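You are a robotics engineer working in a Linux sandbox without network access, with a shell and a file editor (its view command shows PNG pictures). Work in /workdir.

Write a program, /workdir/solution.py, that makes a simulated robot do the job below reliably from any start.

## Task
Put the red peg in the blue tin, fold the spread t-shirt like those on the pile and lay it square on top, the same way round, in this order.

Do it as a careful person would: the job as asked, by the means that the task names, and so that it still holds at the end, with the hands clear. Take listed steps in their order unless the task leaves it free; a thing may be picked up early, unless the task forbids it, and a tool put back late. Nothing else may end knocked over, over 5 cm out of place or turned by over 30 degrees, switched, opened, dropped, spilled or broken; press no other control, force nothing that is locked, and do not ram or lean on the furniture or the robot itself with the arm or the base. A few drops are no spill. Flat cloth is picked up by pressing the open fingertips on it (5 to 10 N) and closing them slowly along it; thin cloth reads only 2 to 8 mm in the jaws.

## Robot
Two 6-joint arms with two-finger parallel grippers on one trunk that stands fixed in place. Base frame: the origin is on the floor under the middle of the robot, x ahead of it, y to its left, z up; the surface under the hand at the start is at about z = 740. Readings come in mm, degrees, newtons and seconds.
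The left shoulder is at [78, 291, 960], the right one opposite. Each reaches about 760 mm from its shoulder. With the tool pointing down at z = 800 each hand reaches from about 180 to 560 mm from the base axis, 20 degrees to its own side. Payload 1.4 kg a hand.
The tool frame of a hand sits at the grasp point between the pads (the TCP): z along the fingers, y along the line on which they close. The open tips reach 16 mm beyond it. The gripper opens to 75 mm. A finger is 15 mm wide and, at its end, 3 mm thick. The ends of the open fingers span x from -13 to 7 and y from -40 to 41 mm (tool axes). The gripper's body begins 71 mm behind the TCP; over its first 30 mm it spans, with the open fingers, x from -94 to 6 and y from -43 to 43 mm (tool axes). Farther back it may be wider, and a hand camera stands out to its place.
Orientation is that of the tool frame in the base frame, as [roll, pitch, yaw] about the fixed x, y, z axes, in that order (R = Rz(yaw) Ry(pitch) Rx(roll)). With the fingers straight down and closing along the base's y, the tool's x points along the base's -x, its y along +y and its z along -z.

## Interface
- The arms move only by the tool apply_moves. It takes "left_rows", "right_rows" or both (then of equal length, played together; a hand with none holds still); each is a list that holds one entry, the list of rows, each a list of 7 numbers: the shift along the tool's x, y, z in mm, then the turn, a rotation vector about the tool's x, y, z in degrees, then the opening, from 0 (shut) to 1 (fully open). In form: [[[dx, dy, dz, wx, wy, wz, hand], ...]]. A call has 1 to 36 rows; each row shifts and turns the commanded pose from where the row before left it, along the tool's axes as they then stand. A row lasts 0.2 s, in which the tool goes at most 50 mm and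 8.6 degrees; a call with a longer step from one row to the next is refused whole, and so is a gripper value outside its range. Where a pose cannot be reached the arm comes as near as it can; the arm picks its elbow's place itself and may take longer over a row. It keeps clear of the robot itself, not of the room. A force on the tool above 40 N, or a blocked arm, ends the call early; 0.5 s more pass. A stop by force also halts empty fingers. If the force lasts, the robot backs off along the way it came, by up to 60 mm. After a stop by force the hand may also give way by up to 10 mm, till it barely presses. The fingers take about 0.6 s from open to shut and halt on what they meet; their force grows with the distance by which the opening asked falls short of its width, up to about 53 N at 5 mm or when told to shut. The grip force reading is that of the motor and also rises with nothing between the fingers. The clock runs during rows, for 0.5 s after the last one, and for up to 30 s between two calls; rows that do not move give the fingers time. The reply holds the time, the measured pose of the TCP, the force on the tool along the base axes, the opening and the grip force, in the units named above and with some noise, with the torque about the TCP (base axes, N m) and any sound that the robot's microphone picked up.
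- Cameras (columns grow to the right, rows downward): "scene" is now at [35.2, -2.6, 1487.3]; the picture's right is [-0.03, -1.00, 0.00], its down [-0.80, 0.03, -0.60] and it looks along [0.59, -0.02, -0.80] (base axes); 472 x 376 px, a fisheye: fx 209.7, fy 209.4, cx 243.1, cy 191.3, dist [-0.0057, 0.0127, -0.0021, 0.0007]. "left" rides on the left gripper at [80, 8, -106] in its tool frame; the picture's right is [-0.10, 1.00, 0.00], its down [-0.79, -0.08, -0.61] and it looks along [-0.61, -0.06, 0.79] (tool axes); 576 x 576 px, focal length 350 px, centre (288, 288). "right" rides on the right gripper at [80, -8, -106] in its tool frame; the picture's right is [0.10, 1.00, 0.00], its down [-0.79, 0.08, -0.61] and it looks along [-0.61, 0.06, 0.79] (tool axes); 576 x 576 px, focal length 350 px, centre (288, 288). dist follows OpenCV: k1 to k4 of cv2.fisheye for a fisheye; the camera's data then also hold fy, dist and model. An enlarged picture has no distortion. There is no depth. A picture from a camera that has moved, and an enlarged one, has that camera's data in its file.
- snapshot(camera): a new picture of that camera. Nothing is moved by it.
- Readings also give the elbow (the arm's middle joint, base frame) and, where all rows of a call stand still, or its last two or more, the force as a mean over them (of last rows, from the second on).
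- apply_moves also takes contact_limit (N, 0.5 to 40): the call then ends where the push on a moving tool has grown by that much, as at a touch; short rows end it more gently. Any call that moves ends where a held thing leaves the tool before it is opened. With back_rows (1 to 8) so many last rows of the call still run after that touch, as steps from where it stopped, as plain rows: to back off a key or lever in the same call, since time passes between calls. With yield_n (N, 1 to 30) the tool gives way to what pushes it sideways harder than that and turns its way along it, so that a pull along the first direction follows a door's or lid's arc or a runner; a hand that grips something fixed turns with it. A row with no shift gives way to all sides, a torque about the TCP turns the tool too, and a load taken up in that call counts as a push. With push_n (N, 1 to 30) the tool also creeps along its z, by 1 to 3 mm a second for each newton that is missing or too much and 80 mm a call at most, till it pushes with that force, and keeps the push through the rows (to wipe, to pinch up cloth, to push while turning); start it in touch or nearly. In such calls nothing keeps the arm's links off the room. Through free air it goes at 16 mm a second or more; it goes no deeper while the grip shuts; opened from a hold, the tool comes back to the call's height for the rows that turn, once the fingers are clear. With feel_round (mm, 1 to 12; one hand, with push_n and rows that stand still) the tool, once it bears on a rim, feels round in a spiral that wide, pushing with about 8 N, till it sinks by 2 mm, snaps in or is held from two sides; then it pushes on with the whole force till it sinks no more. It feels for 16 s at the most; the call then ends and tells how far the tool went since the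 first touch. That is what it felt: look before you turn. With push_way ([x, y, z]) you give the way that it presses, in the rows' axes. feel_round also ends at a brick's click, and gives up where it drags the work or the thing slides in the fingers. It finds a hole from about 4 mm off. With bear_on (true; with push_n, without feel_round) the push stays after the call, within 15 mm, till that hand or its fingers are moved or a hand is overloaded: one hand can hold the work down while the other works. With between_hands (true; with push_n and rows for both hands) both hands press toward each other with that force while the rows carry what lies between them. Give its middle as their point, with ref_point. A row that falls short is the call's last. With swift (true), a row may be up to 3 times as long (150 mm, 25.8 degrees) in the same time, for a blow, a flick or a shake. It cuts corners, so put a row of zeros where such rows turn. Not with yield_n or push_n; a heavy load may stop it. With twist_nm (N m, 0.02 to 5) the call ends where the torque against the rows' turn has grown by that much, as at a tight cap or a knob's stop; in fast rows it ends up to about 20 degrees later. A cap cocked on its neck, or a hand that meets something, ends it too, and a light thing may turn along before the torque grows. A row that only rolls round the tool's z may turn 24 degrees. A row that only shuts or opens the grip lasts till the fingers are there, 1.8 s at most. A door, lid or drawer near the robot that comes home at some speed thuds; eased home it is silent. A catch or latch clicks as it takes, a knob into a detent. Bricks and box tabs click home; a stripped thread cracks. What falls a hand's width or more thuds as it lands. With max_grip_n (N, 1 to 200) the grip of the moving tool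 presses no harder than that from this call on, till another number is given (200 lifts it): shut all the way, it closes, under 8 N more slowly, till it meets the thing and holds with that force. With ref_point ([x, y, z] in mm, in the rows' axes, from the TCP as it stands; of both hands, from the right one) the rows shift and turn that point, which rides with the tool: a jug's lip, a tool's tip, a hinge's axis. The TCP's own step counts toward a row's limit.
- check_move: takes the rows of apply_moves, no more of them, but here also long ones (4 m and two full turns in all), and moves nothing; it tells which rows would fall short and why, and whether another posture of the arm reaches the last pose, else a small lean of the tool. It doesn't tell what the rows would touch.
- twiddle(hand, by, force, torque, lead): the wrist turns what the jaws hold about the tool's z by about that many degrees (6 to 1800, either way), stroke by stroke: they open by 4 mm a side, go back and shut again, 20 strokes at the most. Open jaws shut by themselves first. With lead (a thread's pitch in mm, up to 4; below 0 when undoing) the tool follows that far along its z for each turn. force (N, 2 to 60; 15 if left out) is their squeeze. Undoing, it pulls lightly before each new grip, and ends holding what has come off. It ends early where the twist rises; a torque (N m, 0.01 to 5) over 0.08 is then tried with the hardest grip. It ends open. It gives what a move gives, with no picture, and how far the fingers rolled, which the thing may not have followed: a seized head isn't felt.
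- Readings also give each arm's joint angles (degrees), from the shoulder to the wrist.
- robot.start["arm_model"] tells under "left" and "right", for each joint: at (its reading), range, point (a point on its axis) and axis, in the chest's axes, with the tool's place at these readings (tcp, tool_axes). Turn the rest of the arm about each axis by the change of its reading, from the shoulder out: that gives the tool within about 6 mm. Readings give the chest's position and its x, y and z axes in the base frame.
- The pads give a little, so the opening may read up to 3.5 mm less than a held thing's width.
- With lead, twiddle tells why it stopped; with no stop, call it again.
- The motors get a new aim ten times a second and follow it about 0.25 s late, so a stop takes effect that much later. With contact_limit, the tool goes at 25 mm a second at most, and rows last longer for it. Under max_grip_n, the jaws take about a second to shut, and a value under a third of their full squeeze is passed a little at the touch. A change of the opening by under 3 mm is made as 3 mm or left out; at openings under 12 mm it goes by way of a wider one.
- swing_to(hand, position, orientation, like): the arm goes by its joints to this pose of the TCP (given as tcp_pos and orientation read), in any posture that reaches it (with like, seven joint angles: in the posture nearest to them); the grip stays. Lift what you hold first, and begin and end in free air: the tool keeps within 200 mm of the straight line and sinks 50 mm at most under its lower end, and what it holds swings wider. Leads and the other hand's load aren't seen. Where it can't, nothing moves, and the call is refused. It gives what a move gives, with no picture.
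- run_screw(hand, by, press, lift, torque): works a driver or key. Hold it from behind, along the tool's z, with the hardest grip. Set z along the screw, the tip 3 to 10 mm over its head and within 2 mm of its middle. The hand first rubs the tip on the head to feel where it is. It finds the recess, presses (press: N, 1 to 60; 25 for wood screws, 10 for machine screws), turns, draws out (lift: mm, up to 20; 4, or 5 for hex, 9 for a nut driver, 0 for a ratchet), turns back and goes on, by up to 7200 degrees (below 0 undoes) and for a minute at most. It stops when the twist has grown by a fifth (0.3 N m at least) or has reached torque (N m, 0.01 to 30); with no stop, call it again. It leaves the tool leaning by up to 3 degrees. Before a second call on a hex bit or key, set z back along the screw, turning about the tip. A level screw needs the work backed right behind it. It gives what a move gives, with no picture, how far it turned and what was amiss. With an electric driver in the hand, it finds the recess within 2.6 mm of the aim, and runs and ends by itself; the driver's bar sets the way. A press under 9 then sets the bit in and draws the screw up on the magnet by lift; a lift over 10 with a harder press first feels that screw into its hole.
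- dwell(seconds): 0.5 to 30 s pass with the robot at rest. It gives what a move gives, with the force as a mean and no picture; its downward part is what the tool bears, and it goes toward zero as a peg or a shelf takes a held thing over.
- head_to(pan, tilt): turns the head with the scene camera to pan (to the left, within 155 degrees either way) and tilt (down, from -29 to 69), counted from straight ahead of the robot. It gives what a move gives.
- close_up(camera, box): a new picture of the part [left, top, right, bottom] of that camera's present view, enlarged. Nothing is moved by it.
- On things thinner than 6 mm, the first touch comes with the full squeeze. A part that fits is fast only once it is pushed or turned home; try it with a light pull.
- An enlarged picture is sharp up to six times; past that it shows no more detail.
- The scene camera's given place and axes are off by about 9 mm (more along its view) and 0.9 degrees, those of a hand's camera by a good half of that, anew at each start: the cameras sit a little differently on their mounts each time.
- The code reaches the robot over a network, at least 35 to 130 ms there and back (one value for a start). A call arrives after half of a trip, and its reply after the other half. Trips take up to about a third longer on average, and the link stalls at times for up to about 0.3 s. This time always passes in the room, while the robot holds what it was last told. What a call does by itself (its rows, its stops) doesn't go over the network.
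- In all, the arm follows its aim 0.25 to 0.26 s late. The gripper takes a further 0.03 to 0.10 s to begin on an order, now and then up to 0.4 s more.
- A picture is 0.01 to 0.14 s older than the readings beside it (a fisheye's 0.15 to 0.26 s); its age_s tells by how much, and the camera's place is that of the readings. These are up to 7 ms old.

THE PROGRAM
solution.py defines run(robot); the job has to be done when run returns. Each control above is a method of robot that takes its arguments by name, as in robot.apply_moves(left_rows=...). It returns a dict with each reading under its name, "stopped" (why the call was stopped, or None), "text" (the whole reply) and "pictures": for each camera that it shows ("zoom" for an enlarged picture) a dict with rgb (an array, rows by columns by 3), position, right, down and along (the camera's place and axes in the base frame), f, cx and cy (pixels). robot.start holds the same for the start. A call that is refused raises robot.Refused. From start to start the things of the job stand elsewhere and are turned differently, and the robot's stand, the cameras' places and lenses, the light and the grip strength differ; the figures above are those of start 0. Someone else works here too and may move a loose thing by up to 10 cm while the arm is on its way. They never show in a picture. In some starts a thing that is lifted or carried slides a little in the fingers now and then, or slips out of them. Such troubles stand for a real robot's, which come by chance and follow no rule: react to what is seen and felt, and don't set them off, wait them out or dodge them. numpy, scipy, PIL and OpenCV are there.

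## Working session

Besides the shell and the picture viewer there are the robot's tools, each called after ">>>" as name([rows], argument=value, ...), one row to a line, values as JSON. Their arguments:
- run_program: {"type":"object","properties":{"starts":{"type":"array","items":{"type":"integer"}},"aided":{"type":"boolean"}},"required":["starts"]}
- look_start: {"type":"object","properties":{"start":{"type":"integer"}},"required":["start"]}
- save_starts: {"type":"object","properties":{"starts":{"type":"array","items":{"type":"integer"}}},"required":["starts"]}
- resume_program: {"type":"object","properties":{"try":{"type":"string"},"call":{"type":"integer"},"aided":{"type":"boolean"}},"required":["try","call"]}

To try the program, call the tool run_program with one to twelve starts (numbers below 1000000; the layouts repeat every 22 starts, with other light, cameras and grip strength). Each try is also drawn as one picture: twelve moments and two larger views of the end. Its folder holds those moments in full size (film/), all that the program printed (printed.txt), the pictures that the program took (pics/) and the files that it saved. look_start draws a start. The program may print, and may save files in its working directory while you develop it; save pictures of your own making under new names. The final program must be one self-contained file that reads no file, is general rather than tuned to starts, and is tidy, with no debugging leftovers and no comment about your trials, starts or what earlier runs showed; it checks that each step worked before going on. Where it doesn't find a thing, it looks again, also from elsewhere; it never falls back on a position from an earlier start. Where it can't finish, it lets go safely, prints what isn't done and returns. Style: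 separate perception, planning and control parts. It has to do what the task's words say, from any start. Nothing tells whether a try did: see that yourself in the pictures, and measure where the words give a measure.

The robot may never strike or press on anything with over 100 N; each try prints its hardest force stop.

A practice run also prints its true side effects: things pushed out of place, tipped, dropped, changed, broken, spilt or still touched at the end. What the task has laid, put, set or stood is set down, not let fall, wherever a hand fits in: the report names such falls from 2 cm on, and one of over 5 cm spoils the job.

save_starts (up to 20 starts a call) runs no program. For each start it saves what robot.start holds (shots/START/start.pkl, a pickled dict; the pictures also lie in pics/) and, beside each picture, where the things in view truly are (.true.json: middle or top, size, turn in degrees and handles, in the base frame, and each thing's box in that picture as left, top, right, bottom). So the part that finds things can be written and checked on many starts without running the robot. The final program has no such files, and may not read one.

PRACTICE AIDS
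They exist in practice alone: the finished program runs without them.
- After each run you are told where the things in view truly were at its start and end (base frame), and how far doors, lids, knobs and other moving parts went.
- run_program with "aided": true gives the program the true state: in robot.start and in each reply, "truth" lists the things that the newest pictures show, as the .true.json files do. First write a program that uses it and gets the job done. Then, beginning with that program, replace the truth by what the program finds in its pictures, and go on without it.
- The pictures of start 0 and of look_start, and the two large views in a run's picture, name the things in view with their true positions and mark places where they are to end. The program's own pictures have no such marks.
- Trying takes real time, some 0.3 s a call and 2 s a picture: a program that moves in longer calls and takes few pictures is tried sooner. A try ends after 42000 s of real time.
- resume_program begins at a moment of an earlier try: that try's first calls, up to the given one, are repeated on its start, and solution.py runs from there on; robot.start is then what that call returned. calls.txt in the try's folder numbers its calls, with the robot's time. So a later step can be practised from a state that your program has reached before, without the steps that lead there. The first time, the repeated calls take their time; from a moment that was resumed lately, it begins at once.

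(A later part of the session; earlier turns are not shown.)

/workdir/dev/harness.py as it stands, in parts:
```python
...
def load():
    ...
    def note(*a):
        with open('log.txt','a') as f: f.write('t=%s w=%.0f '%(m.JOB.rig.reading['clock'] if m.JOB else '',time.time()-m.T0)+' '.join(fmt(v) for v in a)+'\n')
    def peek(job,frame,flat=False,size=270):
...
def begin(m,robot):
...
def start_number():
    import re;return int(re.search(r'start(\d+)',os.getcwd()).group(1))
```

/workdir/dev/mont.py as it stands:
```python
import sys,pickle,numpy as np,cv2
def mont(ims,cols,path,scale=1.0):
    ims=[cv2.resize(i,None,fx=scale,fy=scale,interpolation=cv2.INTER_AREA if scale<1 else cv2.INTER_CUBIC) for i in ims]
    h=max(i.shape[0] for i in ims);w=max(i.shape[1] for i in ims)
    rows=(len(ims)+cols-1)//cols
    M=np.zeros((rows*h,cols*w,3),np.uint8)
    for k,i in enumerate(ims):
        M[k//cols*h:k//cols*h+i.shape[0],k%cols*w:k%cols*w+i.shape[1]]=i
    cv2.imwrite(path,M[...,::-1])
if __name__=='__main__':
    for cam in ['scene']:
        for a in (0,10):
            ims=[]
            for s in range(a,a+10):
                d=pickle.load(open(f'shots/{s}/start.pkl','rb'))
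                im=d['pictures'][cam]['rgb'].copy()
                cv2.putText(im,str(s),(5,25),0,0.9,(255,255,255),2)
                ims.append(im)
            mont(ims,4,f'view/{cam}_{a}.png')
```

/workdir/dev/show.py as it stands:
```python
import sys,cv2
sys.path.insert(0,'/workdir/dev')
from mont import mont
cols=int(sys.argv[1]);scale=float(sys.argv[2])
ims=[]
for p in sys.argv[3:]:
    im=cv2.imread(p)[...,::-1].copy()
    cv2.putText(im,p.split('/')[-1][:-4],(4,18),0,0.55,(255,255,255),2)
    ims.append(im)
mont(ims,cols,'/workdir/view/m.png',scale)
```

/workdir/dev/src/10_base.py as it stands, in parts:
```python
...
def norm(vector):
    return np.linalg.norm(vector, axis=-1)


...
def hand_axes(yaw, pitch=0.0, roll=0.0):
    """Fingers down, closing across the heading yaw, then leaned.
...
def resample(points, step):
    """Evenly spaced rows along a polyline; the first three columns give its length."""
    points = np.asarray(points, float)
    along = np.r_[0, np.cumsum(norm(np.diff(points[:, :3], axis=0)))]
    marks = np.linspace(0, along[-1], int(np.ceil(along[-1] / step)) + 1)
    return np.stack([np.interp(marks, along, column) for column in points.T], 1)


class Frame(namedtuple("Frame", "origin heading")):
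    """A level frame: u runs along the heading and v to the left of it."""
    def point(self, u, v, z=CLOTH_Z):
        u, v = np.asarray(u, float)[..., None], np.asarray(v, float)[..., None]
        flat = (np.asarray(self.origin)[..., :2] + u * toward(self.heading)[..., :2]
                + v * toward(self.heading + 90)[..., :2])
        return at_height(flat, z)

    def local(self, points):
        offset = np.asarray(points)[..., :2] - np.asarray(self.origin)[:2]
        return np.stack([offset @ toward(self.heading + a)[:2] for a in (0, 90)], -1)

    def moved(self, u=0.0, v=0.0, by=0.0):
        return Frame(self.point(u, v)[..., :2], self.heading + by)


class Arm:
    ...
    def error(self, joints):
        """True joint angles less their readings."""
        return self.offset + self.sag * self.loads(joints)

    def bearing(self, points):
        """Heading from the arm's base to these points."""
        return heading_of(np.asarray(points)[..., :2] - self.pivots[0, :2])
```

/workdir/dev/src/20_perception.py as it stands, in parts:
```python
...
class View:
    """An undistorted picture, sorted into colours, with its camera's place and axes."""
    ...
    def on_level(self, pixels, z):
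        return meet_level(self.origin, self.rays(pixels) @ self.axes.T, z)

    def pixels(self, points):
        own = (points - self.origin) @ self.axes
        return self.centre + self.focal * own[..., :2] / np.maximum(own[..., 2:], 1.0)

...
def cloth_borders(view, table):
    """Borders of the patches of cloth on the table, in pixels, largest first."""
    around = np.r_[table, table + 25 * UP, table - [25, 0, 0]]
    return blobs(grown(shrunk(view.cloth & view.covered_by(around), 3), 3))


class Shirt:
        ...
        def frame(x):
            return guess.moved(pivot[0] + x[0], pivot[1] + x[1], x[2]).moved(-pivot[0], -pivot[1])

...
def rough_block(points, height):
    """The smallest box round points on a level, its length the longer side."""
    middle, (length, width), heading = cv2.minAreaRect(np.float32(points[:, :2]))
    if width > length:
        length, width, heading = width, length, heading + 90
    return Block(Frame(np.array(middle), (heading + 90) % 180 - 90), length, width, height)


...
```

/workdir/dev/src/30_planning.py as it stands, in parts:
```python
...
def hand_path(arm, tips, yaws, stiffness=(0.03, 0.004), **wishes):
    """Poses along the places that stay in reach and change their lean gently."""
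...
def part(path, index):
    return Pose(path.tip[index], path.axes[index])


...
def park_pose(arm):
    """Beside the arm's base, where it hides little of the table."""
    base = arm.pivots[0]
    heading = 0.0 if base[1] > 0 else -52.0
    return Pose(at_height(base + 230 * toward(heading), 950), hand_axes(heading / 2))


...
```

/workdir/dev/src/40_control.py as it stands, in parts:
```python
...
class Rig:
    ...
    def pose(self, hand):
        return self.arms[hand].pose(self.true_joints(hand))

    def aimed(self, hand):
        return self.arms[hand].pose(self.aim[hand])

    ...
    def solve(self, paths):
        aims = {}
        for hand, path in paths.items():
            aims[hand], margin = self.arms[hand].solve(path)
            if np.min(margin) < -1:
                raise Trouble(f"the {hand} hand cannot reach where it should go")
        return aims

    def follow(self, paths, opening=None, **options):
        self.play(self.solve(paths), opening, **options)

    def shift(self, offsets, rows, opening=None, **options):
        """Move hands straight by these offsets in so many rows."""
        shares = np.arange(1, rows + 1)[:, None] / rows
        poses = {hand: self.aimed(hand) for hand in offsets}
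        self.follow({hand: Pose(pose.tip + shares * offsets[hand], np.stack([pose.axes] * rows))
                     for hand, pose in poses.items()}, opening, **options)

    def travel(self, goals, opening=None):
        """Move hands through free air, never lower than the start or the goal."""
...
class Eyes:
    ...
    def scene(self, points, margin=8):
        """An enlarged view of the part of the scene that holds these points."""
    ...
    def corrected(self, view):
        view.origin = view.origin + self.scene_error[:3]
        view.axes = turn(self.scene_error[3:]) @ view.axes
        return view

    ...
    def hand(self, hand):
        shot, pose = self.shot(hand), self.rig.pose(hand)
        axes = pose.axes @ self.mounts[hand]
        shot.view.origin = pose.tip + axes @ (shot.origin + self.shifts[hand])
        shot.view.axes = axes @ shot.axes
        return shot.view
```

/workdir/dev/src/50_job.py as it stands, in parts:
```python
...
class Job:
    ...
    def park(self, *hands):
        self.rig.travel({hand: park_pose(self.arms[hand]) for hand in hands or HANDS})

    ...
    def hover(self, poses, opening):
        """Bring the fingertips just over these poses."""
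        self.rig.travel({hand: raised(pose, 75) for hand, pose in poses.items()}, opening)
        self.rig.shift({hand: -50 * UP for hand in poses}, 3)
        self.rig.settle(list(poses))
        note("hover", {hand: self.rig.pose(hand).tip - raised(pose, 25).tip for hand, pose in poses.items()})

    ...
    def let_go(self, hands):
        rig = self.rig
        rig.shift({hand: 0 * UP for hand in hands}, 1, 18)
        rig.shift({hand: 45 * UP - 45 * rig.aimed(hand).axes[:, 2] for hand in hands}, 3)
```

View /workdir/runs/009_start132/film.png

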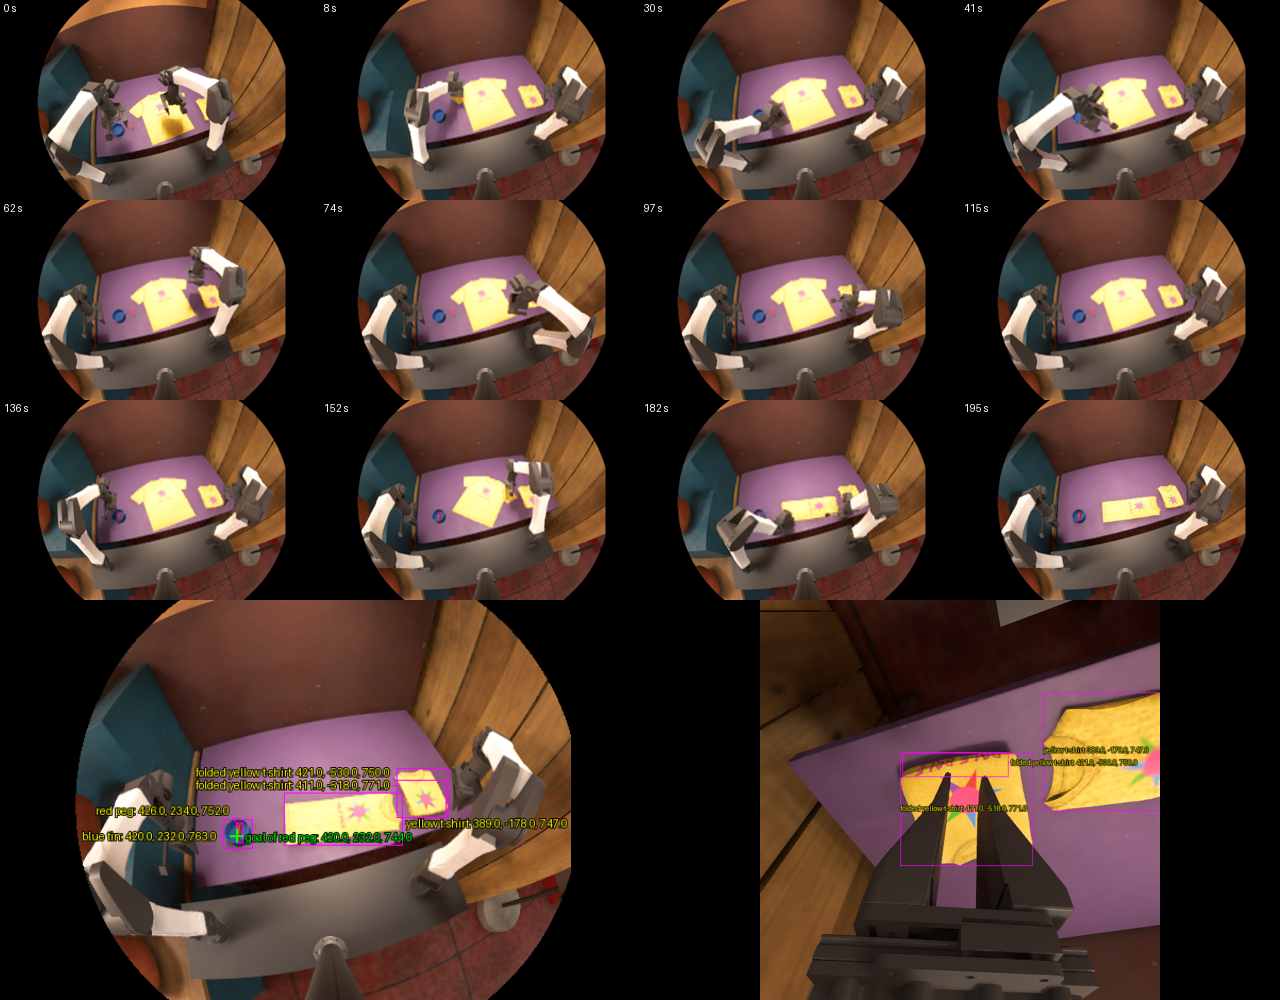

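```bash
cd /workdir; cat > dev/t1.py <<'E'
import sys;sys.path.insert(0,'/workdir/dev')
from harness import *
import json
m=load();globals().update({k:v for k,v in m.__dict__.items() if not k.startswith('__')})
def pic(f):
    d=json.load(open(f+'.json'));d['rgb']=cv2.imread(f+'.png')[...,::-1].copy();return d
j=pickle.load(open(glob.glob('runs/009_start132/ck_foldsides*')[0],'rb'))
out=[]
for n in ('101_zoom','148_zoom'):
    p=pic('runs/009_start132/pics/'+n);print({k:v for k,v in p.items() if k!='rgb'},p['rgb'].shape)
    v=j.eyes.corrected(View(p))
    F=Frame(np.array([400,-525.]),0)
    U,V=np.meshgrid(np.arange(170,-170,-.7),np.arange(170,-170,-.7),indexing='ij')
    uv=np.float32(v.pixels(F.point(U,V,782.))-.5);rgb=cv2.remap(p['rgb'],uv[...,0],uv[...,1],cv2.INTER_LINEAR)
    for k in range(-3,4):
        a=int((170+k*50)/.7);cv2.line(rgb,(0,a),(500,a),(255,255,255));cv2.line(rgb,(a,0),(a,500),(255,255,255))
    cv2.imwrite(f'/tmp/r{n}.png',rgb[...,::-1])
E
python3 dev/t1.py; python3 dev/show.py 3 1 runs/009_start132/pics/101_zoom.png /tmp/r101_zoom.png /tmp/r148_zoom.png
```

```text
{'position': [27.1, -19.5, 1481.1], 'right': [-0.2576, -0.9663, 0.0], 'down': [-0.8191, 0.2183, -0.5305], 'along': [0.5126, -0.1367, -0.8477], 'f': 308.2, 'cx': 294.7, 'cy': 197.4, 'age_s': 0.183} (472, 472, 3)
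{'position': [27.2, -19.5, 1481.1], 'right': [-0.2576, -0.9663, 0.0], 'down': [-0.8191, 0.2183, -0.5305], 'along': [0.5126, -0.1366, -0.8477], 'f': 474.6, 'cx': 184.0, 'cy': 220.0, 'age_s': 0.191} (472, 472, 3)
```

View /workdir/view/m.png

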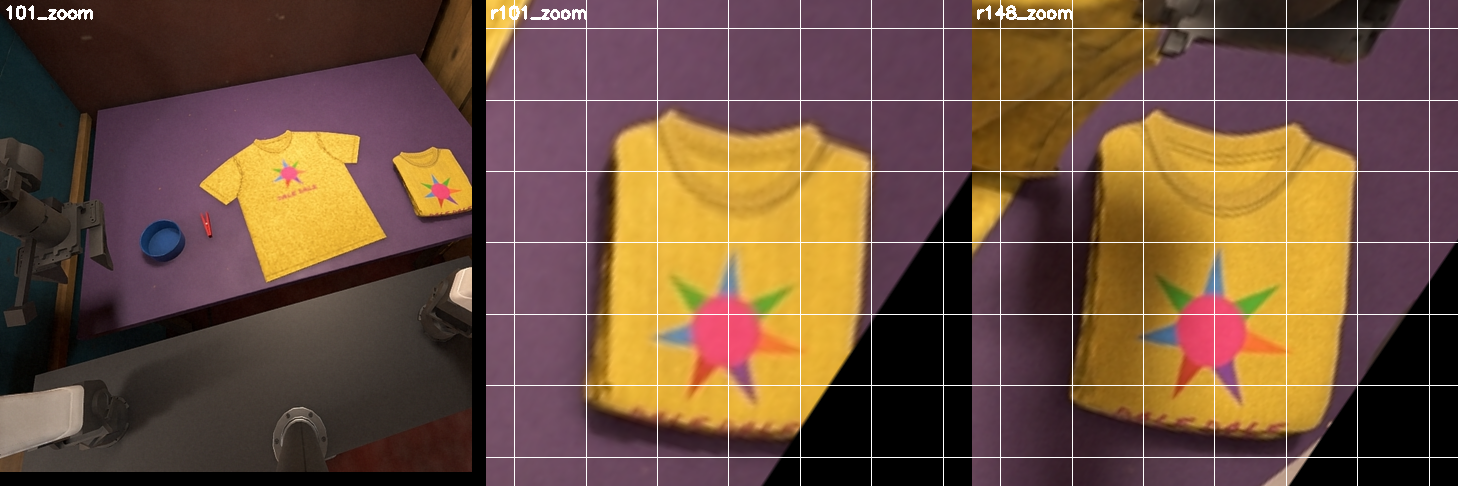

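```bash
cd /workdir; cat > dev/src/90_exp.py <<'E'


def exp_strip(job):
    view = job.eyes.scene(job.strip.point(np.array([-30, 480, -30, 480]), np.array([-130, -130, 130, 130])), 12)
    mid = job.strip.point(223, 0)
    border = min(cloth_borders(view, job.table), key=lambda b: norm(b.mean(0) - view.pixels(mid)))
    pts = view.on_level(border, TABLE_Z + 8)
    pts = pts[abs(job.strip.local(pts)[:, 0] - 223) < 260]
    b = rough_block(pts, 8)
    h = job.strip.heading + (b.frame.heading - job.strip.heading + 90) % 180 - 90
    note("strip", b, h)
    return Frame(b.frame.origin, h), b.length, b.width


def side_look(job, frame):
    view = job.eyes.hand("left")
    global NP
    NP += 1
    cv2.imwrite('peek%02d.png' % NP, LAST[..., ::-1])


def exp_single(job, pitch=0.0, opening=40, v=0.0, depth=11):
    rig, arm = job.rig, job.arms["right"]
    f, length, width = exp_strip(job)
    yaw = f.heading + 90
    axes = hand_axes(yaw, pitch)
    tip = f.point(0, v, TABLE_Z + 5)
    rig.travel({"left": Pose(f.point(-330, 0, 900), hand_axes(f.heading + 15, 30))})
    job.hover({"right": Pose(tip, axes)}, opening)
    side_look(job, f)
    rig.shift({"right": -(25 + depth) * UP}, 3)
    note("pressed", rig.pose("right").tip - rig.aimed("right").tip, rig.reading["right_contact_force"])
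    side_look(job, f)
    rig.shift({"right": 0 * UP}, 1, 0)
    note("pinched", rig.pose("right").tip - rig.aimed("right").tip, rig.gap("right"))
    side_look(job, f)
    rig.shift({"right": (250 + depth) * UP}, 12)
    note("lifted", rig.gap("right"))
    side_look(job, f)
    peek(job, f)
    lay = resample([[0, 255, 0], [-15, 215, 0], [-190, 50, 0], [-225, 22, 0]], 20)
    tips = f.point(lay[:, 0] + 120 * np.minimum(np.arange(len(lay)) / 1, 0), v, TABLE_Z + lay[:, 1])
    rig.travel({"left": park_pose(job.arms["left"])})
    rig.follow({"right": Pose(tips, np.stack([axes] * len(tips)))})
    peek(job, f.moved(-100))
    job.let_go(["right"])
    job.park()
    peek(job, f.moved(-100), True, 200)
E
cat > solution.py <<'E'
import sys; sys.path.insert(0,'/workdir/dev')
from harness import *
def run(robot):
    m=load()
    job,done=begin(m,robot)
    try:
        m.exp_single(job,**{132:{},135:dict(pitch=-42,v=-35)}[start_number()])
    except Exception as e:
        m.note(traceback.format_exc());print('FAILED',repr(e)[:300])
E
tail -2 runs/009_start135/calls.txt
```

```text
129 185.9 s close_up
130 186.9 s dwell
```

>>> resume_program(try="009_start132", call=132)

```text
start 132: the program ran to its end; ended at 206 s after 11 calls; force stops 0; side effects: shirt is still touched; picture: runs/010_start132/film.png
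truly, at the start (base frame, mm): red peg middle [444.0, 122.0, 748.0], turned 6.0 degrees; blue tin inside top [420.0, 232.0, 744.0], turned -24.0 degrees; yellow t-shirt middle [501.0, -139.0, 742.0], its own corners (two of the hem, then the upper outer ends) [[253.0, 2.0, 742.0], [288.0, -329.0, 742.0], [642.0, -378.0, 743.0], [589.0, 124.0, 743.0]], the middle of its top edge [703.0, -118.0, 742.0], 100% lying open; blue tin middle [420.0, 232.0, 763.0], turned -114.0 degrees; folded yellow t-shirt middle [411.0, -518.0, 771.0], turned -94.0 degrees; folded yellow t-shirt middle [421.0, -530.0, 750.0], turned -96.0 degrees
truly, at the end (base frame, mm): red peg middle [426.0, 234.0, 752.0], turned -9.0 degrees; blue tin inside top [420.0, 232.0, 744.0], turned -24.0 degrees; yellow t-shirt middle [390.0, -175.0, 747.0], its own corners (two of the hem, then the upper outer ends) [[426.0, 35.0, 742.0], [395.0, 38.0, 742.0], [437.0, -282.0, 745.0], [308.0, -248.0, 741.0]], the middle of its top edge [383.0, -361.0, 742.0], 46% lying open; blue tin middle [420.0, 232.0, 763.0], turned -114.0 degrees; folded yellow t-shirt middle [411.0, -518.0, 771.0], turned -94.0 degrees; folded yellow t-shirt middle [421.0, -530.0, 750.0], turned -96.0 degrees
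FAILED Trouble('the right hand cannot reach where it should go')
```

```bash
cd /workdir; cat runs/010_start132/log.txt; python3 dev/show.py 3 0.8 runs/010_start132/peek*.png
```

```text
t=194.5 w=0 resumed /workdir/runs/009_start132/ck_foldsides_194.5.pkl 0.00
t=194.5 w=3 strip (([ 381.3 -183.8] 80.7) 443.4 176.5 8) -99.3
t=203.7 w=30 hover {r:[-0.5 -0.8 -1.1]}
t=205.0 w=45 pressed [-2.4  1.8  8.8] (-0.20 0.50 9.5)
t=206.1 w=81 pinched [-1.6  0.8  8.6] 3.6
t=206.1 w=85 Traceback (most recent call last):
  File "solution.py", line 7, in run
    m.exp_single(job,**{132:{},135:dict(pitch=-42,v=-35)}[start_number()])
    ~~~~~~~~~~~~^^^^^^^^^^^^^^^^^^^^^^^^^^^^^^^^^^^^^^^^^^^^^^^^^^^^^^^^^^
  File "prog", line 1181, in exp_single
    rig.shift({"right": (250 + depth) * UP}, 12)
    ~~~~~~~~~^^^^^^^^^^^^^^^^^^^^^^^^^^^^^^^^^^^
  File "prog", line 928, in shift
    self.follow({hand: Pose(pose.tip + shares * offsets[hand], np.stack([pose.axes] * rows))
    ~~~~~~~~~~~^^^^^^^^^^^^^^^^^^^^^^^^^^^^^^^^^^^^^^^^^^^^^^^^^^^^^^^^^^^^^^^^^^^^^^^^^^^^^
                 for hand, pose in poses.items()}, opening, **options)
                 ^^^^^^^^^^^^^^^^^^^^^^^^^^^^^^^^^^^^^^^^^^^^^^^^^^^^^
  File "prog", line 922, in follow
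    self.play(self.solve(paths), opening, **options)
              ~~~~~~~~~~^^^^^^^
  File "prog", line 918, in solve
    raise Trouble(f"the {hand} hand cannot reach where it should go")
prog.Trouble: the right hand cannot reach where it should go
```

View /workdir/view/m.png

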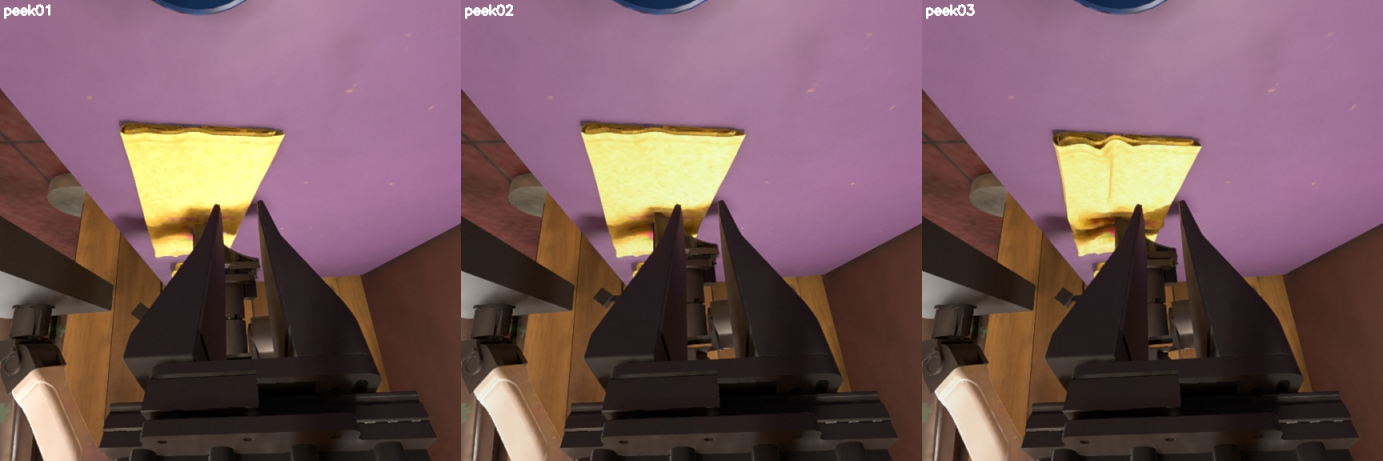

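```bash
cd /workdir; cat >> dev/harness.py <<'E'
def pic(f):
    import json;d=json.load(open(f+'.json'));d['rgb']=cv2.imread(f+'.png')[...,::-1].copy();return d
class DryRobot:
    """kinematic stand-in: the joints are where they are aimed; every picture is the given one"""
    def __init__(s,m,job,picture): s.m,s.job,s.pic,s.n,s.rows=m,job,picture,0,0
    def __getattr__(s,name):
        def call(**k):
            s.n+=1;s.rows+=max([len(v[0]) for a,v in k.items() if a.endswith('_rows') and isinstance(v,list)]+[0])
            return dict(text='',stopped=None,pictures={c:s.pic for c in ('zoom','scene','left','right')})
        return call
def dry_job(m,ck,picture):
    j=pickle.load(open(glob.glob(ck)[0],'rb'));j.rig.robot=DryRobot(m,j,pic(picture));m.JOB=j;m.DRY=1
    m.Rig.true_joints=lambda s,h:s.aim[h];m.Rig.joints=lambda s,h:s.aim[h]-s.arms[h].error(s.aim[h])
    m.note=lambda *a:print('   ',*a);os.chdir('/tmp');return j
E
python3 - <<'E'
import re
p='/workdir/dev/src/90_exp.py';s=open(p).read()
a=s.index('    rig.shift({"right": (250 + depth)');
s=s[:a]+'''    up = resample([[0, 0, 5], [0, 0, 255]], 22)[1:]
    lay = resample([[0, 0, 255], [-15, 0, 215], [-190, 0, 50], [-225, 0, 22]], 20)
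    way = np.r_[up, lay]
    tips = f.point(way[:, 0], v, TABLE_Z + way[:, 2])
    path = hand_path(arm, tips, np.full(len(tips), yaw), pitch=(pitch, 5), roll=(0, 30))
    note(np.degrees(np.arccos(-path.axes[:, 2, 2])))
    rig.follow({"right": part(path, slice(0, len(up)))})
    note("lifted", rig.gap("right"))
    side_look(job, f)
    peek(job, f)
    rig.travel({"left": park_pose(job.arms["left"])})
    rig.follow({"right": part(path, slice(len(up), None))})
    peek(job, f.moved(-100))
    job.let_go(["right"])
    job.park()
    peek(job, f.moved(-100), True, 200)
'''
s=s.replace('f.point(-330, 0, 900), hand_axes(f.heading + 15, 30)','f.point(-300, -20, 830), hand_axes(f.heading + 15, 40)')
open(p,'w').write(s)
E
cat > dev/t2.py <<'E'
import sys;sys.path.insert(0,'/workdir/dev')
from harness import *
m=load();j=dry_job(m,'/workdir/runs/009_start132/ck_foldsides*','/workdir/runs/009_start132/pics/156_zoom')
m.exp_single(j,**eval(sys.argv[1]))
E
python3 dev/t2.py "{}"; python3 dev/t2.py "dict(pitch=-42,v=-35)"
```

```text
    strip Block(frame=Frame(origin=array([ 381.6, -183.8]), heading=80.62018585205078), length=442.92608642578125, width=176.134521484375, height=8) -99.37981414794922
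    hover {'right': array([-0.,  0.,  0.])}
    pressed [0. 0. 0.] [-2.8, 2.4, -1.5]
    pinched [0. 0. 0.] 17.6
    [ 0.   0.   0.   0.   0.   0.   0.   0.3  1.8  5.3  9.7 12.9 12.9  9.7  5.3  1.8  0.3  0.   0.   0.   0.   0.   0.   0.   0.   0.   0.   0.3  1.5  5. ]
    lifted 17.6
    strip Block(frame=Frame(origin=array([ 381.6, -183.8]), heading=80.62018585205078), length=442.92608642578125, width=176.134521484375, height=8) -99.37981414794922Traceback (most recent call last):
  File "/workdir/dev/t2.py", line 4, in <module>
    m.exp_single(j,**eval(sys.argv[1]))
    ~~~~~~~~~~~~^^^^^^^^^^^^^^^^^^^^^^^
  File "prog", line 1173, in exp_single
    job.hover({"right": Pose(tip, axes)}, opening)
    ~~~~~~~~~^^^^^^^^^^^^^^^^^^^^^^^^^^^^^^^^^^^^^
  File "prog", line 1093, in hover
    self.rig.travel({hand: raised(pose, 75) for hand, pose in poses.items()}, opening)
    ~~~~~~~~~~~~~~~^^^^^^^^^^^^^^^^^^^^^^^^^^^^^^^^^^^^^^^^^^^^^^^^^^^^^^^^^^^^^^^^^^^
  File "prog", line 933, in travel
    ends = self.solve(goals)
  File "prog", line 918, in solve
    raise Trouble(f"the {hand} hand cannot reach where it should go")
prog.Trouble: the right hand cannot reach where it should go
```

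>>> resume_program(try="009_start132", call=132)

```text
start 132: the program ran to its end; ended at 237 s after 21 calls; force stops 0; side effects: none; picture: runs/011_start132/film.png
truly, at the start (base frame, mm): red peg middle [444.0, 122.0, 748.0], turned 6.0 degrees; blue tin inside top [420.0, 232.0, 744.0], turned -24.0 degrees; yellow t-shirt middle [501.0, -139.0, 742.0], its own corners (two of the hem, then the upper outer ends) [[253.0, 2.0, 742.0], [288.0, -329.0, 742.0], [642.0, -378.0, 743.0], [589.0, 124.0, 743.0]], the middle of its top edge [703.0, -118.0, 742.0], 100% lying open; blue tin middle [420.0, 232.0, 763.0], turned -114.0 degrees; folded yellow t-shirt middle [411.0, -518.0, 771.0], turned -94.0 degrees; folded yellow t-shirt middle [421.0, -530.0, 750.0], turned -96.0 degrees
truly, at the end (base frame, mm): red peg middle [426.0, 234.0, 752.0], turned -9.0 degrees; blue tin inside top [420.0, 232.0, 744.0], turned -24.0 degrees; yellow t-shirt middle [406.0, -40.0, 758.0], its own corners (two of the hem, then the upper outer ends) [[396.0, -132.0, 745.0], [318.0, -84.0, 742.0], [436.0, -117.0, 766.0], [392.0, -63.0, 754.0]], the middle of its top edge [404.0, -143.0, 749.0], 25% lying open; blue tin middle [420.0, 232.0, 763.0], turned -114.0 degrees; folded yellow t-shirt middle [411.0, -518.0, 771.0], turned -94.0 degrees; folded yellow t-shirt middle [421.0, -530.0, 750.0], turned -96.0 degrees
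```

```bash
cd /workdir; cat runs/011_start132/log.txt; python3 dev/show.py 3 0.9 runs/011_start132/peek0[2-7].png; cat > dev/t3.py <<'E'
import sys;sys.path.insert(0,'/workdir/dev')
from harness import *
m=load();j=dry_job(m,'/workdir/runs/009_start132/ck_foldsides*','/workdir/runs/009_start132/pics/156_zoom')
a=j.arms['right'];print(a.limits.T)
ys=np.arange(-150,151,15)
for tip in ([381,-184,745],[381,-184,990],[330,-50,745],[300,-518,790],[480,-518,1010],[600,-590,1010],[230,-400,790]):
    print(tip,'bearing',a.bearing(np.array(tip)));print('      ',ys)
    for p in (-45,-30,-15,0,15,30,45):
        print('  %4d'%p,np.int32(a.solve(m.Pose(np.array(tip,float),m.hand_axes(ys,p)))[1]))
E
python3 dev/t3.py
```

```text
t=194.5 w=0 resumed /workdir/runs/009_start132/ck_foldsides_194.5.pkl 0.00
t=194.5 w=3 strip (([ 381.3 -183.8] 80.7) 443.4 176.5 8) -99.3
t=205.2 w=55 hover {r:[-0.9 -0.4 -1.4]}
t=206.6 w=105 pressed [-1.7  1.5  9.5] (-0.70 0.60 9.8)
t=212.3 w=529 pinched [-1.1  1.   9.3] 4.6
t=212.3 w=535 [ 0.   0.   0.   0.   0.   0.   0.   0.3  1.8  5.3  9.7 12.9 12.9  9.7  5.3  1.8  0.3  0.   0.   0.   0.   0.   0.   0.   0.   0.   0.   0.3  1.5  5. ]
t=215.6 w=738 lifted 4.6
[[-148.  -88.   36.  -88.    2. -118.]
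 [ 173.  118.  175.   88.  178.  118.]]
[381, -184, 745] bearing 19.852582641754495
       [-150 -135 -120 -105  -90  -75  -60  -45  -30  -15    0   15   30   45   60   75   90  105  120  135  150]
   -45 [-48 -27  -4  18  39  44  26  11  -3 -24 -38 -44 -43 -34 -13   1  16  32  45  32  10]
   -30 [-47 -26  -6  13  31  47  39  28  18  11   5   2   3   7  13  22  32  44  41  25   6]
   -15 [-48 -29 -10   7  23  38  49  42  36  32  29  27  28  30  33  38  44  48  33  18   1]
     0 [-50 -33 -16   0  15  31  45  54  52  51  51  50  50  51  52  53  54  40  25  10  -5]
    15 [-52 -37 -23  -8   7  22  38  53  55  54  53  53  53  53  54  55  48  32  17   1 -13]
    30 [-54 -42 -30 -17  -2  12  29  47  44  40  37  35  35  37  41  46  41  23   7  -8 -22]
    45 [-56 -47 -38 -27 -14   0  19  40  36  28  22  20  21  24  30  40  33  12  -5 -19 -31]
[381, -184, 990] bearing 19.852582641754495
       [-150 -135 -120 -105  -90  -75  -60  -45  -30  -15    0   15   30   45   60   75   90  105  120  135  150]
   -45 [-48 -27  -4  18  16   0 -13 -28 -53 -72 -84 -90 -89 -81 -66 -41 -23  -8   6  22  10]
   -30 [-47 -26  -6  13  14   4  -6 -16 -28 -47 -57 -62 -61 -54 -42 -23 -12  -2   7  18   6]
   -15 [-48 -29 -10   7  10   5   0  -6 -11 -17 -21 -23 -23 -20 -15 -10  -4   1   7  12   1]
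     0 [-50 -33 -16   0   5   4   3   2   1   0   0   0   0   0   1   2   3   3   4   5  -5]
    15 [-52 -37 -23  -8  -2   1   5  10  13  16  18  19  19  18  15  12   8   4   0  -4 -13]
    30 [-54 -42 -30 -20 -13  -3   6  16  25  32  36  38  38  35  29  22  12   2  -7 -16 -23]
    45 [-69 -64 -49 -38 -26 -12   3  20  35  47  54  52  52  53  44  30  14  -2 -17 -30 -41]
[330, -50, 745] bearing 42.78597442529723
       [-150 -135 -120 -105  -90  -75  -60  -45  -30  -15    0   15   30   45   60   75   90  105  120  135  150]
   -45 [-45 -59 -39 -19   3  25  44  31  13  -5 -34 -53 -64 -67 -61 -48 -28   0  18  37  40]
   -30 [-44 -59 -38 -18   1  19  37  42  29  18   7  -2 -12 -22  -8   0  10  21  33  46  32]
   -15 [-45 -59 -39 -21  -3  13  29  44  42  35  29  25  22  21  23  26  31  37  44  40  25]
     0 [-47 -59 -42 -25  -8   7  22  37  51  49  48  47  46  46  46  47  48  50  47  33  18]
    15 [-49 -59 -45 -30 -15   0  14  29  45  60  62  61  60  60  60  61  62  56  40  25   9]
    30 [-52 -60 -48 -36 -24 -10   4  21  38  54  49  45  42  42  43  46  50  51  33  16   0]
    45 [-54 -60 -52 -43 -33 -21  -6  10  31  45  38  31  27  26  28  33  41  44  24   5 -11]
[300, -518, 790] bearing -42.26299284327218
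       [-150 -135 -120 -105  -90  -75  -60  -45  -30  -15    0   15   30   45   60   75   90  105  120  135  150]
   -45 [ 44  36  21   7  -3 -13 -24 -33 -30 -17  -7   3  16  30  45  31   9 -13 -36 -58 -44]
   -30 [ 35  44  33  23  15   8   4   2   3   6  12  20  29  40  40  24   5 -14 -36 -57 -44]
   -15 [ 26  41  42  36  31  27  25  24  24  26  30  34  40  46  32  16   0 -18 -38 -58 -45]
     0 [ 18  33  48  47  46  45  45  44  44  45  46  47  48  38  24   8  -7 -24 -41 -58 -47]
    15 [  9  24  40  54  53  52  51  51  51  52  52  54  46  30  15   0 -15 -30 -44 -59 -50]
    30 [ -1  14  31  47  42  37  35  34  34  36  40  45  38  20   4 -10 -24 -36 -48 -59 -52]
    45 [-13   2  21  42  33  25  20  17  18  22  30  39  28   8  -8 -22 -33 -43 -52 -60 -55]
[480, -518, 1010] bearing -27.44220750675679
       [-150 -135 -120 -105  -90  -75  -60  -45  -30  -15    0   15   30   45   60   75   90  105  120  135  150]
   -45 [   9    2  -46  -92 -133 -166 -191 -207 -213 -210 -197 -175 -145 -107  -62   -9   17   -4  -24  -42  -59]
   -30 [   8   -4  -43  -78 -110 -137 -157 -171 -176 -174 -163 -145 -120  -90  -55  -16    8   -3  -22  -40  -58]
   -15 [  -1  -24  -44  -66  -86 -104 -118 -126 -130 -128 -121 -109  -93  -73  -51  -30   -5   -5  -23  -40  -58]
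     0 [-32 -39 -46 -55 -63 -70 -75 -78 -80 -79 -76 -72 -65 -58 -49 -42 -34 -28 -26 -42 -59]
    15 [ -65  -58  -51  -46  -42  -39  -36  -35  -34  -34  -36  -38  -41  -45  -48  -56  -63  -68  -73  -85 -100]
    30 [ -99  -80  -58  -37  -16    8   18   24   26   25   21   12   -3  -32  -50  -73  -93 -109 -121 -130 -144]
    45 [-132 -104  -68  -29   11   31   44   52   54   53   48   36   19   -9  -55  -92 -123 -147 -165 -176 -184]
[600, -590, 1010] bearing -28.245680122328725
       [-150 -135 -120 -105  -90  -75  -60  -45  -30  -15    0   15   30   45   60   75   90  105  120  135  150]
   -45 [ -48  -98 -151 -210 -263 -306 -337 -358 -365 -361 -343 -314 -274 -223 -164 -110  -59  -11  -29  -45  -60]
   -30 [ -75 -112 -152 -192 -233 -268 -294 -311 -318 -314 -299 -275 -242 -202 -161 -121  -83  -50  -29  -43  -60]
   -15 [-104 -128 -154 -180 -204 -225 -243 -254 -259 -256 -246 -230 -209 -186 -160 -134 -109  -88  -75  -82  -94]
     0 [-136 -146 -156 -167 -178 -186 -193 -198 -200 -199 -195 -188 -180 -170 -159 -148 -138 -129 -128 -139 -154]
    15 [-170 -164 -159 -154 -150 -145 -142 -140 -139 -140 -142 -145 -149 -153 -158 -163 -168 -175 -183 -200 -215]
    30 [-211 -187 -163 -142 -121 -104  -91  -82  -79  -81  -88 -100 -117 -137 -158 -181 -206 -227 -241 -258 -273]
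    45 [-253 -216 -169 -129  -92  -62  -41  -28  -23  -26  -37  -56  -85 -120 -159 -205 -245 -276 -298 -312 -325]
[230, -400, 790] bearing -30.49057776936341
       [-150 -135 -120 -105  -90  -75  -60  -45  -30  -15    0   15   30   45   60   75   90  105  120  135  150]
   -45 [  23   35   41   32   24   19   14   12   11   12   15   19   25   32   42   34   23   10   -3 -202 -211]
   -30 [  19   28   37   42   37   32   28   26   26   26   29   32   37   43   36   28   18    8   -1 -211 -208]
   -15 [ 18  24  31  36  41  44  42  41  40  41  42  44  41  36  30  24  18   8 -12 -36 -61]
     0 [ 11  24  27  29  32  34  35  36  36  36  35  33  32  29  27  24  10  -6 -24 -43 -61]
    15 [ -2  12  26  25  24  23  22  22  22  22  22  23  24  25  26  11  -3 -18 -33 -48 -61]
    30 [-16  -3  12  24  19  14  10   8   7   8  10  14  19  24  11  -4 -17 -29 -41 -51 -61]
    45 [ -29  -19   -5   10   17    8    0 -215 -213 -215    0    8   18    9   -6  -19  -30  -39  -47  -55  -61]
```

View /workdir/view/m.png

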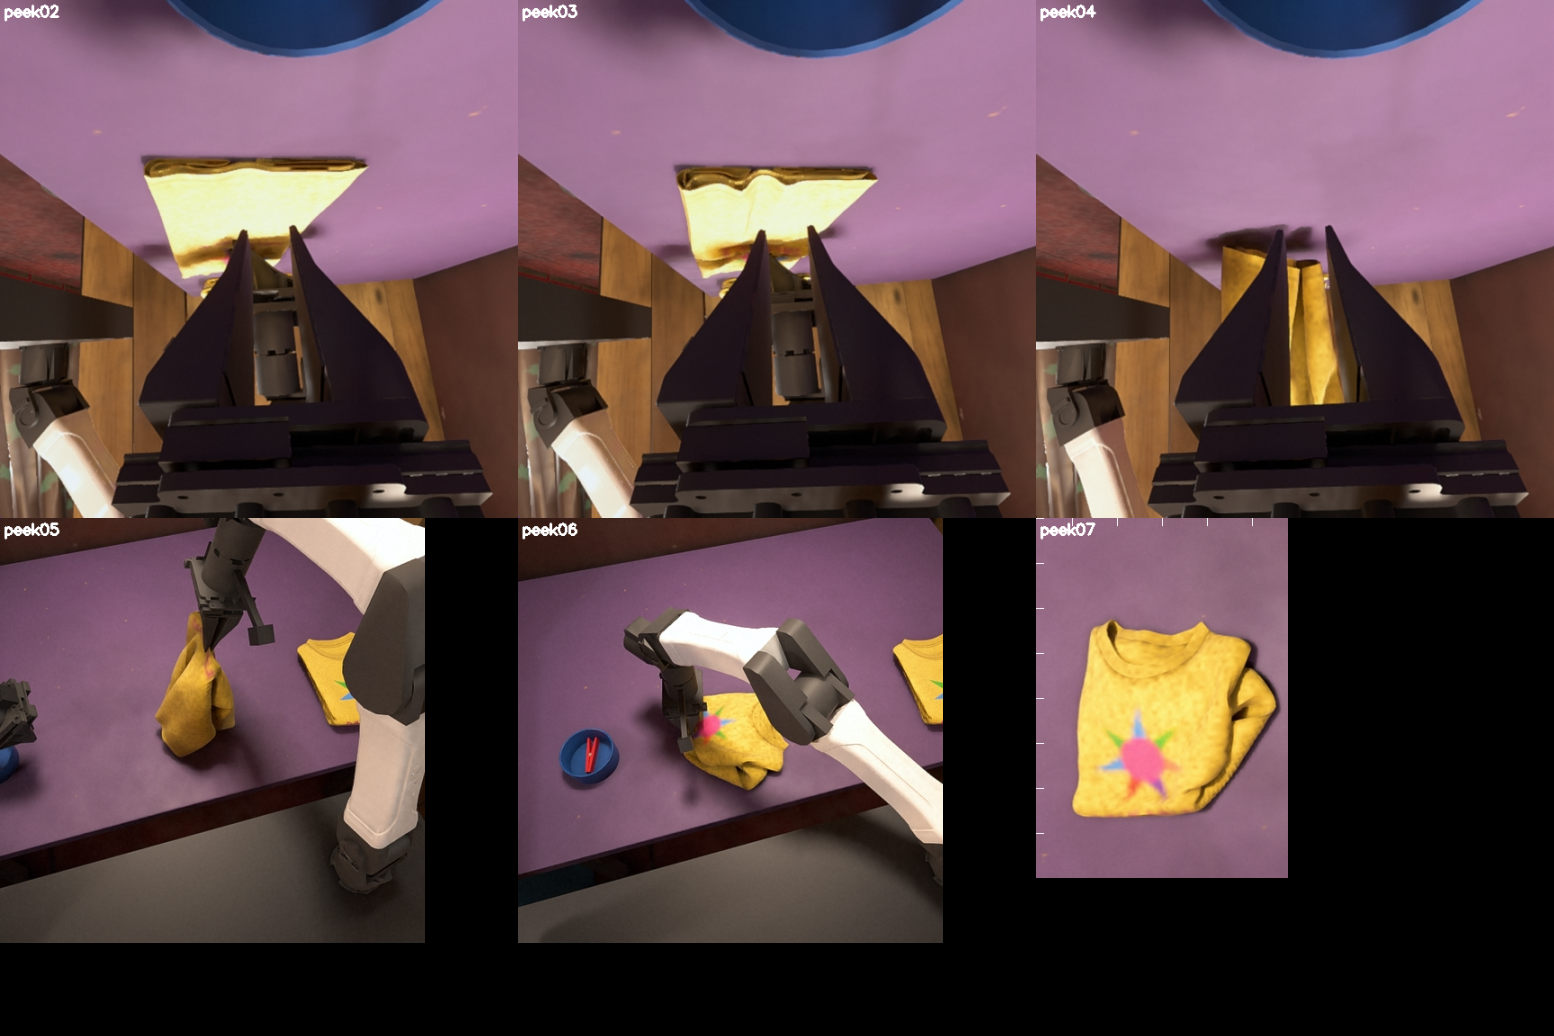

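```bash
cd /workdir; cat runs/010_start132/calls.txt | tail -14; echo; tail -24 runs/011_start132/calls.txt; cat runs/011_start132/log.txt; ls -la --time-style=full-iso runs/011_start132 runs/010_start132; nproc; uptime
```

```text
130 193.3 s apply_moves
131 193.3 s close_up
132 194.5 s dwell
133 194.9 s close_up
134 198.0 s apply_moves
135 200.8 s apply_moves
136 202.0 s apply_moves
137 202.8 s apply_moves
138 203.7 s apply_moves
139 203.7 s snapshot
140 205.0 s apply_moves
141 205.1 s snapshot
142 206.1 s apply_moves
143 206.2 s snapshot

130 193.3 s apply_moves
131 193.3 s close_up
132 194.5 s dwell
133 194.8 s close_up
134 199.4 s apply_moves
135 202.2 s apply_moves
136 203.4 s apply_moves
137 204.2 s apply_moves
138 205.2 s apply_moves
139 205.3 s snapshot
140 206.6 s apply_moves
141 206.7 s snapshot
142 212.3 s apply_moves
143 212.3 s snapshot
144 215.6 s apply_moves
145 215.7 s snapshot
146 215.8 s close_up
147 220.4 s apply_moves
148 224.6 s apply_moves
149 224.7 s close_up
150 230.3 s apply_moves
151 231.8 s apply_moves
152 237.0 s apply_moves
153 237.1 s close_up
t=194.5 w=0 resumed /workdir/runs/009_start132/ck_foldsides_194.5.pkl 0.00
t=194.5 w=3 strip (([ 381.3 -183.8] 80.7) 443.4 176.5 8) -99.3
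t=205.2 w=55 hover {r:[-0.9 -0.4 -1.4]}
t=206.6 w=105 pressed [-1.7  1.5  9.5] (-0.70 0.60 9.8)
t=212.3 w=529 pinched [-1.1  1.   9.3] 4.6
t=212.3 w=535 [ 0.   0.   0.   0.   0.   0.   0.   0.3  1.8  5.3  9.7 12.9 12.9  9.7  5.3  1.8  0.3  0.   0.   0.   0.   0.   0.   0.   0.   0.   0.   0.3  1.5  5. ]
t=215.6 w=738 lifted 4.6
runs/010_start132:
total 2192
drwxr-xr-x  4 agent agent    4096 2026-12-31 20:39:04.971393317 +0000 .
drwxr-xr-x 28 agent agent    4096 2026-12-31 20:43:19.867401199 +0000 ..
-rw-r--r--  1 agent agent    2926 1970-01-01 00:00:00.000000000 +0000 calls.txt
drwxr-xr-x  2 agent agent    4096 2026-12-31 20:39:04.963393317 +0000 film
-rw-r--r--  1 agent agent 1138899 1970-01-01 00:00:00.000000000 +0000 film.png
-rw-r--r--  1 agent agent    1296 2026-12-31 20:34:53.695385548 +0000 log.txt
-rw-r--r--  1 agent agent  353404 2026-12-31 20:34:01.383383931 +0000 peek01.png
-rw-r--r--  1 agent agent  353677 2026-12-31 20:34:17.803384439 +0000 peek02.png
-rw-r--r--  1 agent agent  355424 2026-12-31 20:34:53.691385548 +0000 peek03.png
drwxr-xr-x  2 agent agent    4096 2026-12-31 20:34:53.662065412 +0000 pics
-rw-r--r--  1 agent agent      65 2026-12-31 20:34:53.695385548 +0000 printed.txt
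-rw-r--r--  1 agent agent     309 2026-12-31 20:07:26.741670420 +0000 solution.py

runs/011_start132:
total 3012
drwxr-xr-x  4 agent agent   4096 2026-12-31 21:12:20.931455030 +0000 .
drwxr-xr-x 28 agent agent   4096 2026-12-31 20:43:19.867401199 +0000 ..
-rw-r--r--  1 agent agent   3154 1970-01-01 00:00:00.000000000 +0000 calls.txt
drwxr-xr-x  2 agent agent   4096 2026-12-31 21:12:20.919455030 +0000 film
-rw-r--r--  1 agent agent 877871 1970-01-01 00:00:00.000000000 +0000 film.png
-rw-r--r--  1 agent agent    468 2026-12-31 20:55:44.004685854 +0000 log.txt
-rw-r--r--  1 agent agent 362115 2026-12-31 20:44:22.991403150 +0000 peek01.png
-rw-r--r--  1 agent agent 363118 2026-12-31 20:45:18.519404867 +0000 peek02.png
-rw-r--r--  1 agent agent 364856 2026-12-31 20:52:21.079417932 +0000 peek03.png
-rw-r--r--  1 agent agent 358398 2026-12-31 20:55:52.119424457 +0000 peek04.png
-rw-r--r--  1 agent agent 290135 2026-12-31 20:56:00.287424710 +0000 peek05.png
-rw-r--r--  1 agent agent 286668 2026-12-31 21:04:04.899439694 +0000 peek06.png
-rw-r--r--  1 agent agent 137694 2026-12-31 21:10:53.407452324 +0000 peek07.png
drwxr-xr-x  2 agent agent   4096 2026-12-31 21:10:53.372443128 +0000 pics
-rw-r--r--  1 agent agent      0 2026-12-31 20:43:20.726592744 +0000 printed.txt
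-rw-r--r--  1 agent agent    309 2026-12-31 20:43:19.875022104 +0000 solution.py
2
 21:12:44 up  4:03,  0 users,  load average: 0.00, 0.00, 0.00
```

```bash
cd /workdir; for s in 132 133 135 143; do echo $s; awk 'NR>1{d=$2-p; printf "%s:%s%.1f ", $1, substr($4,1,1), d} {p=$2}' runs/009_start$s/calls.txt | tr ' ' '\n' | tail -62 | tr '\n' ' '; echo; done; head -3 runs/009_start132/calls.txt
```

```text
132
71:d1.1 72:s0.1 73:a2.6 74:d1.1 75:s0.0 76:a3.0 77:d1.1 78:s0.1 79:a2.8 80:d1.1 81:s0.1 82:a4.5 83:c0.8 84:d1.1 85:c0.1 86:a2.2 87:s0.1 88:a1.1 89:s0.0 90:a1.1 91:a1.2 92:a3.2 93:a1.4 94:a2.4 95:s0.1 96:a1.0 97:a0.9 98:a1.4 99:a1.0 100:a1.4 101:s0.1 102:d1.1 103:a5.4 104:a1.2 105:a0.8 106:a0.8 107:a0.8 108:a1.4 109:a2.8 110:a1.4 111:s1.3 112:s1.2 113:d1.1 114:c0.1 115:a4.3 116:a1.2 117:a0.8 118:a0.8 119:a0.8 120:a1.2 121:a7.0 122:a4.1 123:c0.1 124:a3.9 125:c0.1 126:a3.0 127:c0.1 128:a5.6 129:a1.3 130:a4.5 131:c0.0 132:d1.2 
133
72:d1.1 73:s0.0 74:a3.0 75:d1.0 76:s0.1 77:a2.5 78:d1.1 79:s0.0 80:a2.8 81:d1.0 82:s0.1 83:a4.4 84:c0.8 85:d1.0 86:c0.1 87:a2.9 88:s0.1 89:a1.0 90:s0.0 91:a1.0 92:a0.8 93:a1.1 94:a2.6 95:a1.3 96:a1.4 97:s0.0 98:a1.0 99:a0.8 100:a1.3 101:a0.8 102:a1.4 103:s0.0 104:d1.1 105:a5.4 106:a1.1 107:a0.8 108:a0.8 109:a1.2 110:a2.8 111:a1.3 112:s1.3 113:s1.1 114:d1.1 115:c0.0 116:a5.7 117:a1.2 118:a0.8 119:a0.7 120:a0.8 121:a1.3 122:a2.3 123:a4.0 124:c0.0 125:a3.8 126:c0.1 127:a2.9 128:c0.1 129:a1.0 130:a1.1 131:a4.2 132:c0.0 133:d1.1 
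135
69:s0.1 70:a3.1 71:d1.0 72:s0.0 73:a4.0 74:d1.1 75:s0.0 76:a3.8 77:d1.0 78:s0.1 79:a2.7 80:d1.1 81:s0.0 82:a4.4 83:c0.8 84:d1.1 85:c0.0 86:a2.3 87:s0.1 88:a1.2 89:s0.0 90:a1.0 91:a1.2 92:a3.2 93:a1.2 94:a2.0 95:s0.1 96:a1.0 97:a0.7 98:a0.8 99:a0.7 100:a1.4 101:a0.9 102:a1.4 103:s0.0 104:d1.1 105:a4.1 106:a1.1 107:a0.9 108:a1.2 109:a3.2 110:a1.3 111:s1.2 112:s1.3 113:d1.0 114:c0.1 115:a4.3 116:a1.2 117:a0.7 118:a1.2 119:a7.2 120:a3.9 121:c0.1 122:a3.7 123:c0.1 124:a3.0 125:c0.0 126:a1.0 127:a1.2 128:a3.7 129:c0.1 130:d1.0 
143
74:d1.0 75:s0.1 76:a2.6 77:d1.0 78:s0.1 79:a4.4 80:d1.0 81:s0.1 82:a5.1 83:c0.8 84:d1.1 85:c0.0 86:a2.6 87:s0.1 88:a1.0 89:s0.0 90:a1.3 91:a0.7 92:a0.8 93:a0.8 94:a1.3 95:a3.2 96:a1.4 97:a1.9 98:s0.1 99:a1.2 100:a0.8 101:a1.3 102:a1.0 103:a1.3 104:s0.1 105:d1.1 106:a5.7 107:a1.2 108:a1.2 109:a0.8 110:a0.8 111:a1.1 112:a3.0 113:a1.4 114:s1.3 115:s1.2 116:d1.1 117:c0.0 118:a5.2 119:a1.1 120:a0.8 121:a0.8 122:a0.7 123:a1.4 124:a1.8 125:a4.1 126:c0.0 127:a3.8 128:c0.1 129:a3.0 130:c0.0 131:a1.0 132:a1.2 133:a4.1 134:c0.1 135:d1.1 
1 1.4 s head_to
2 1.5 s snapshot
3 2.6 s swing_to
```

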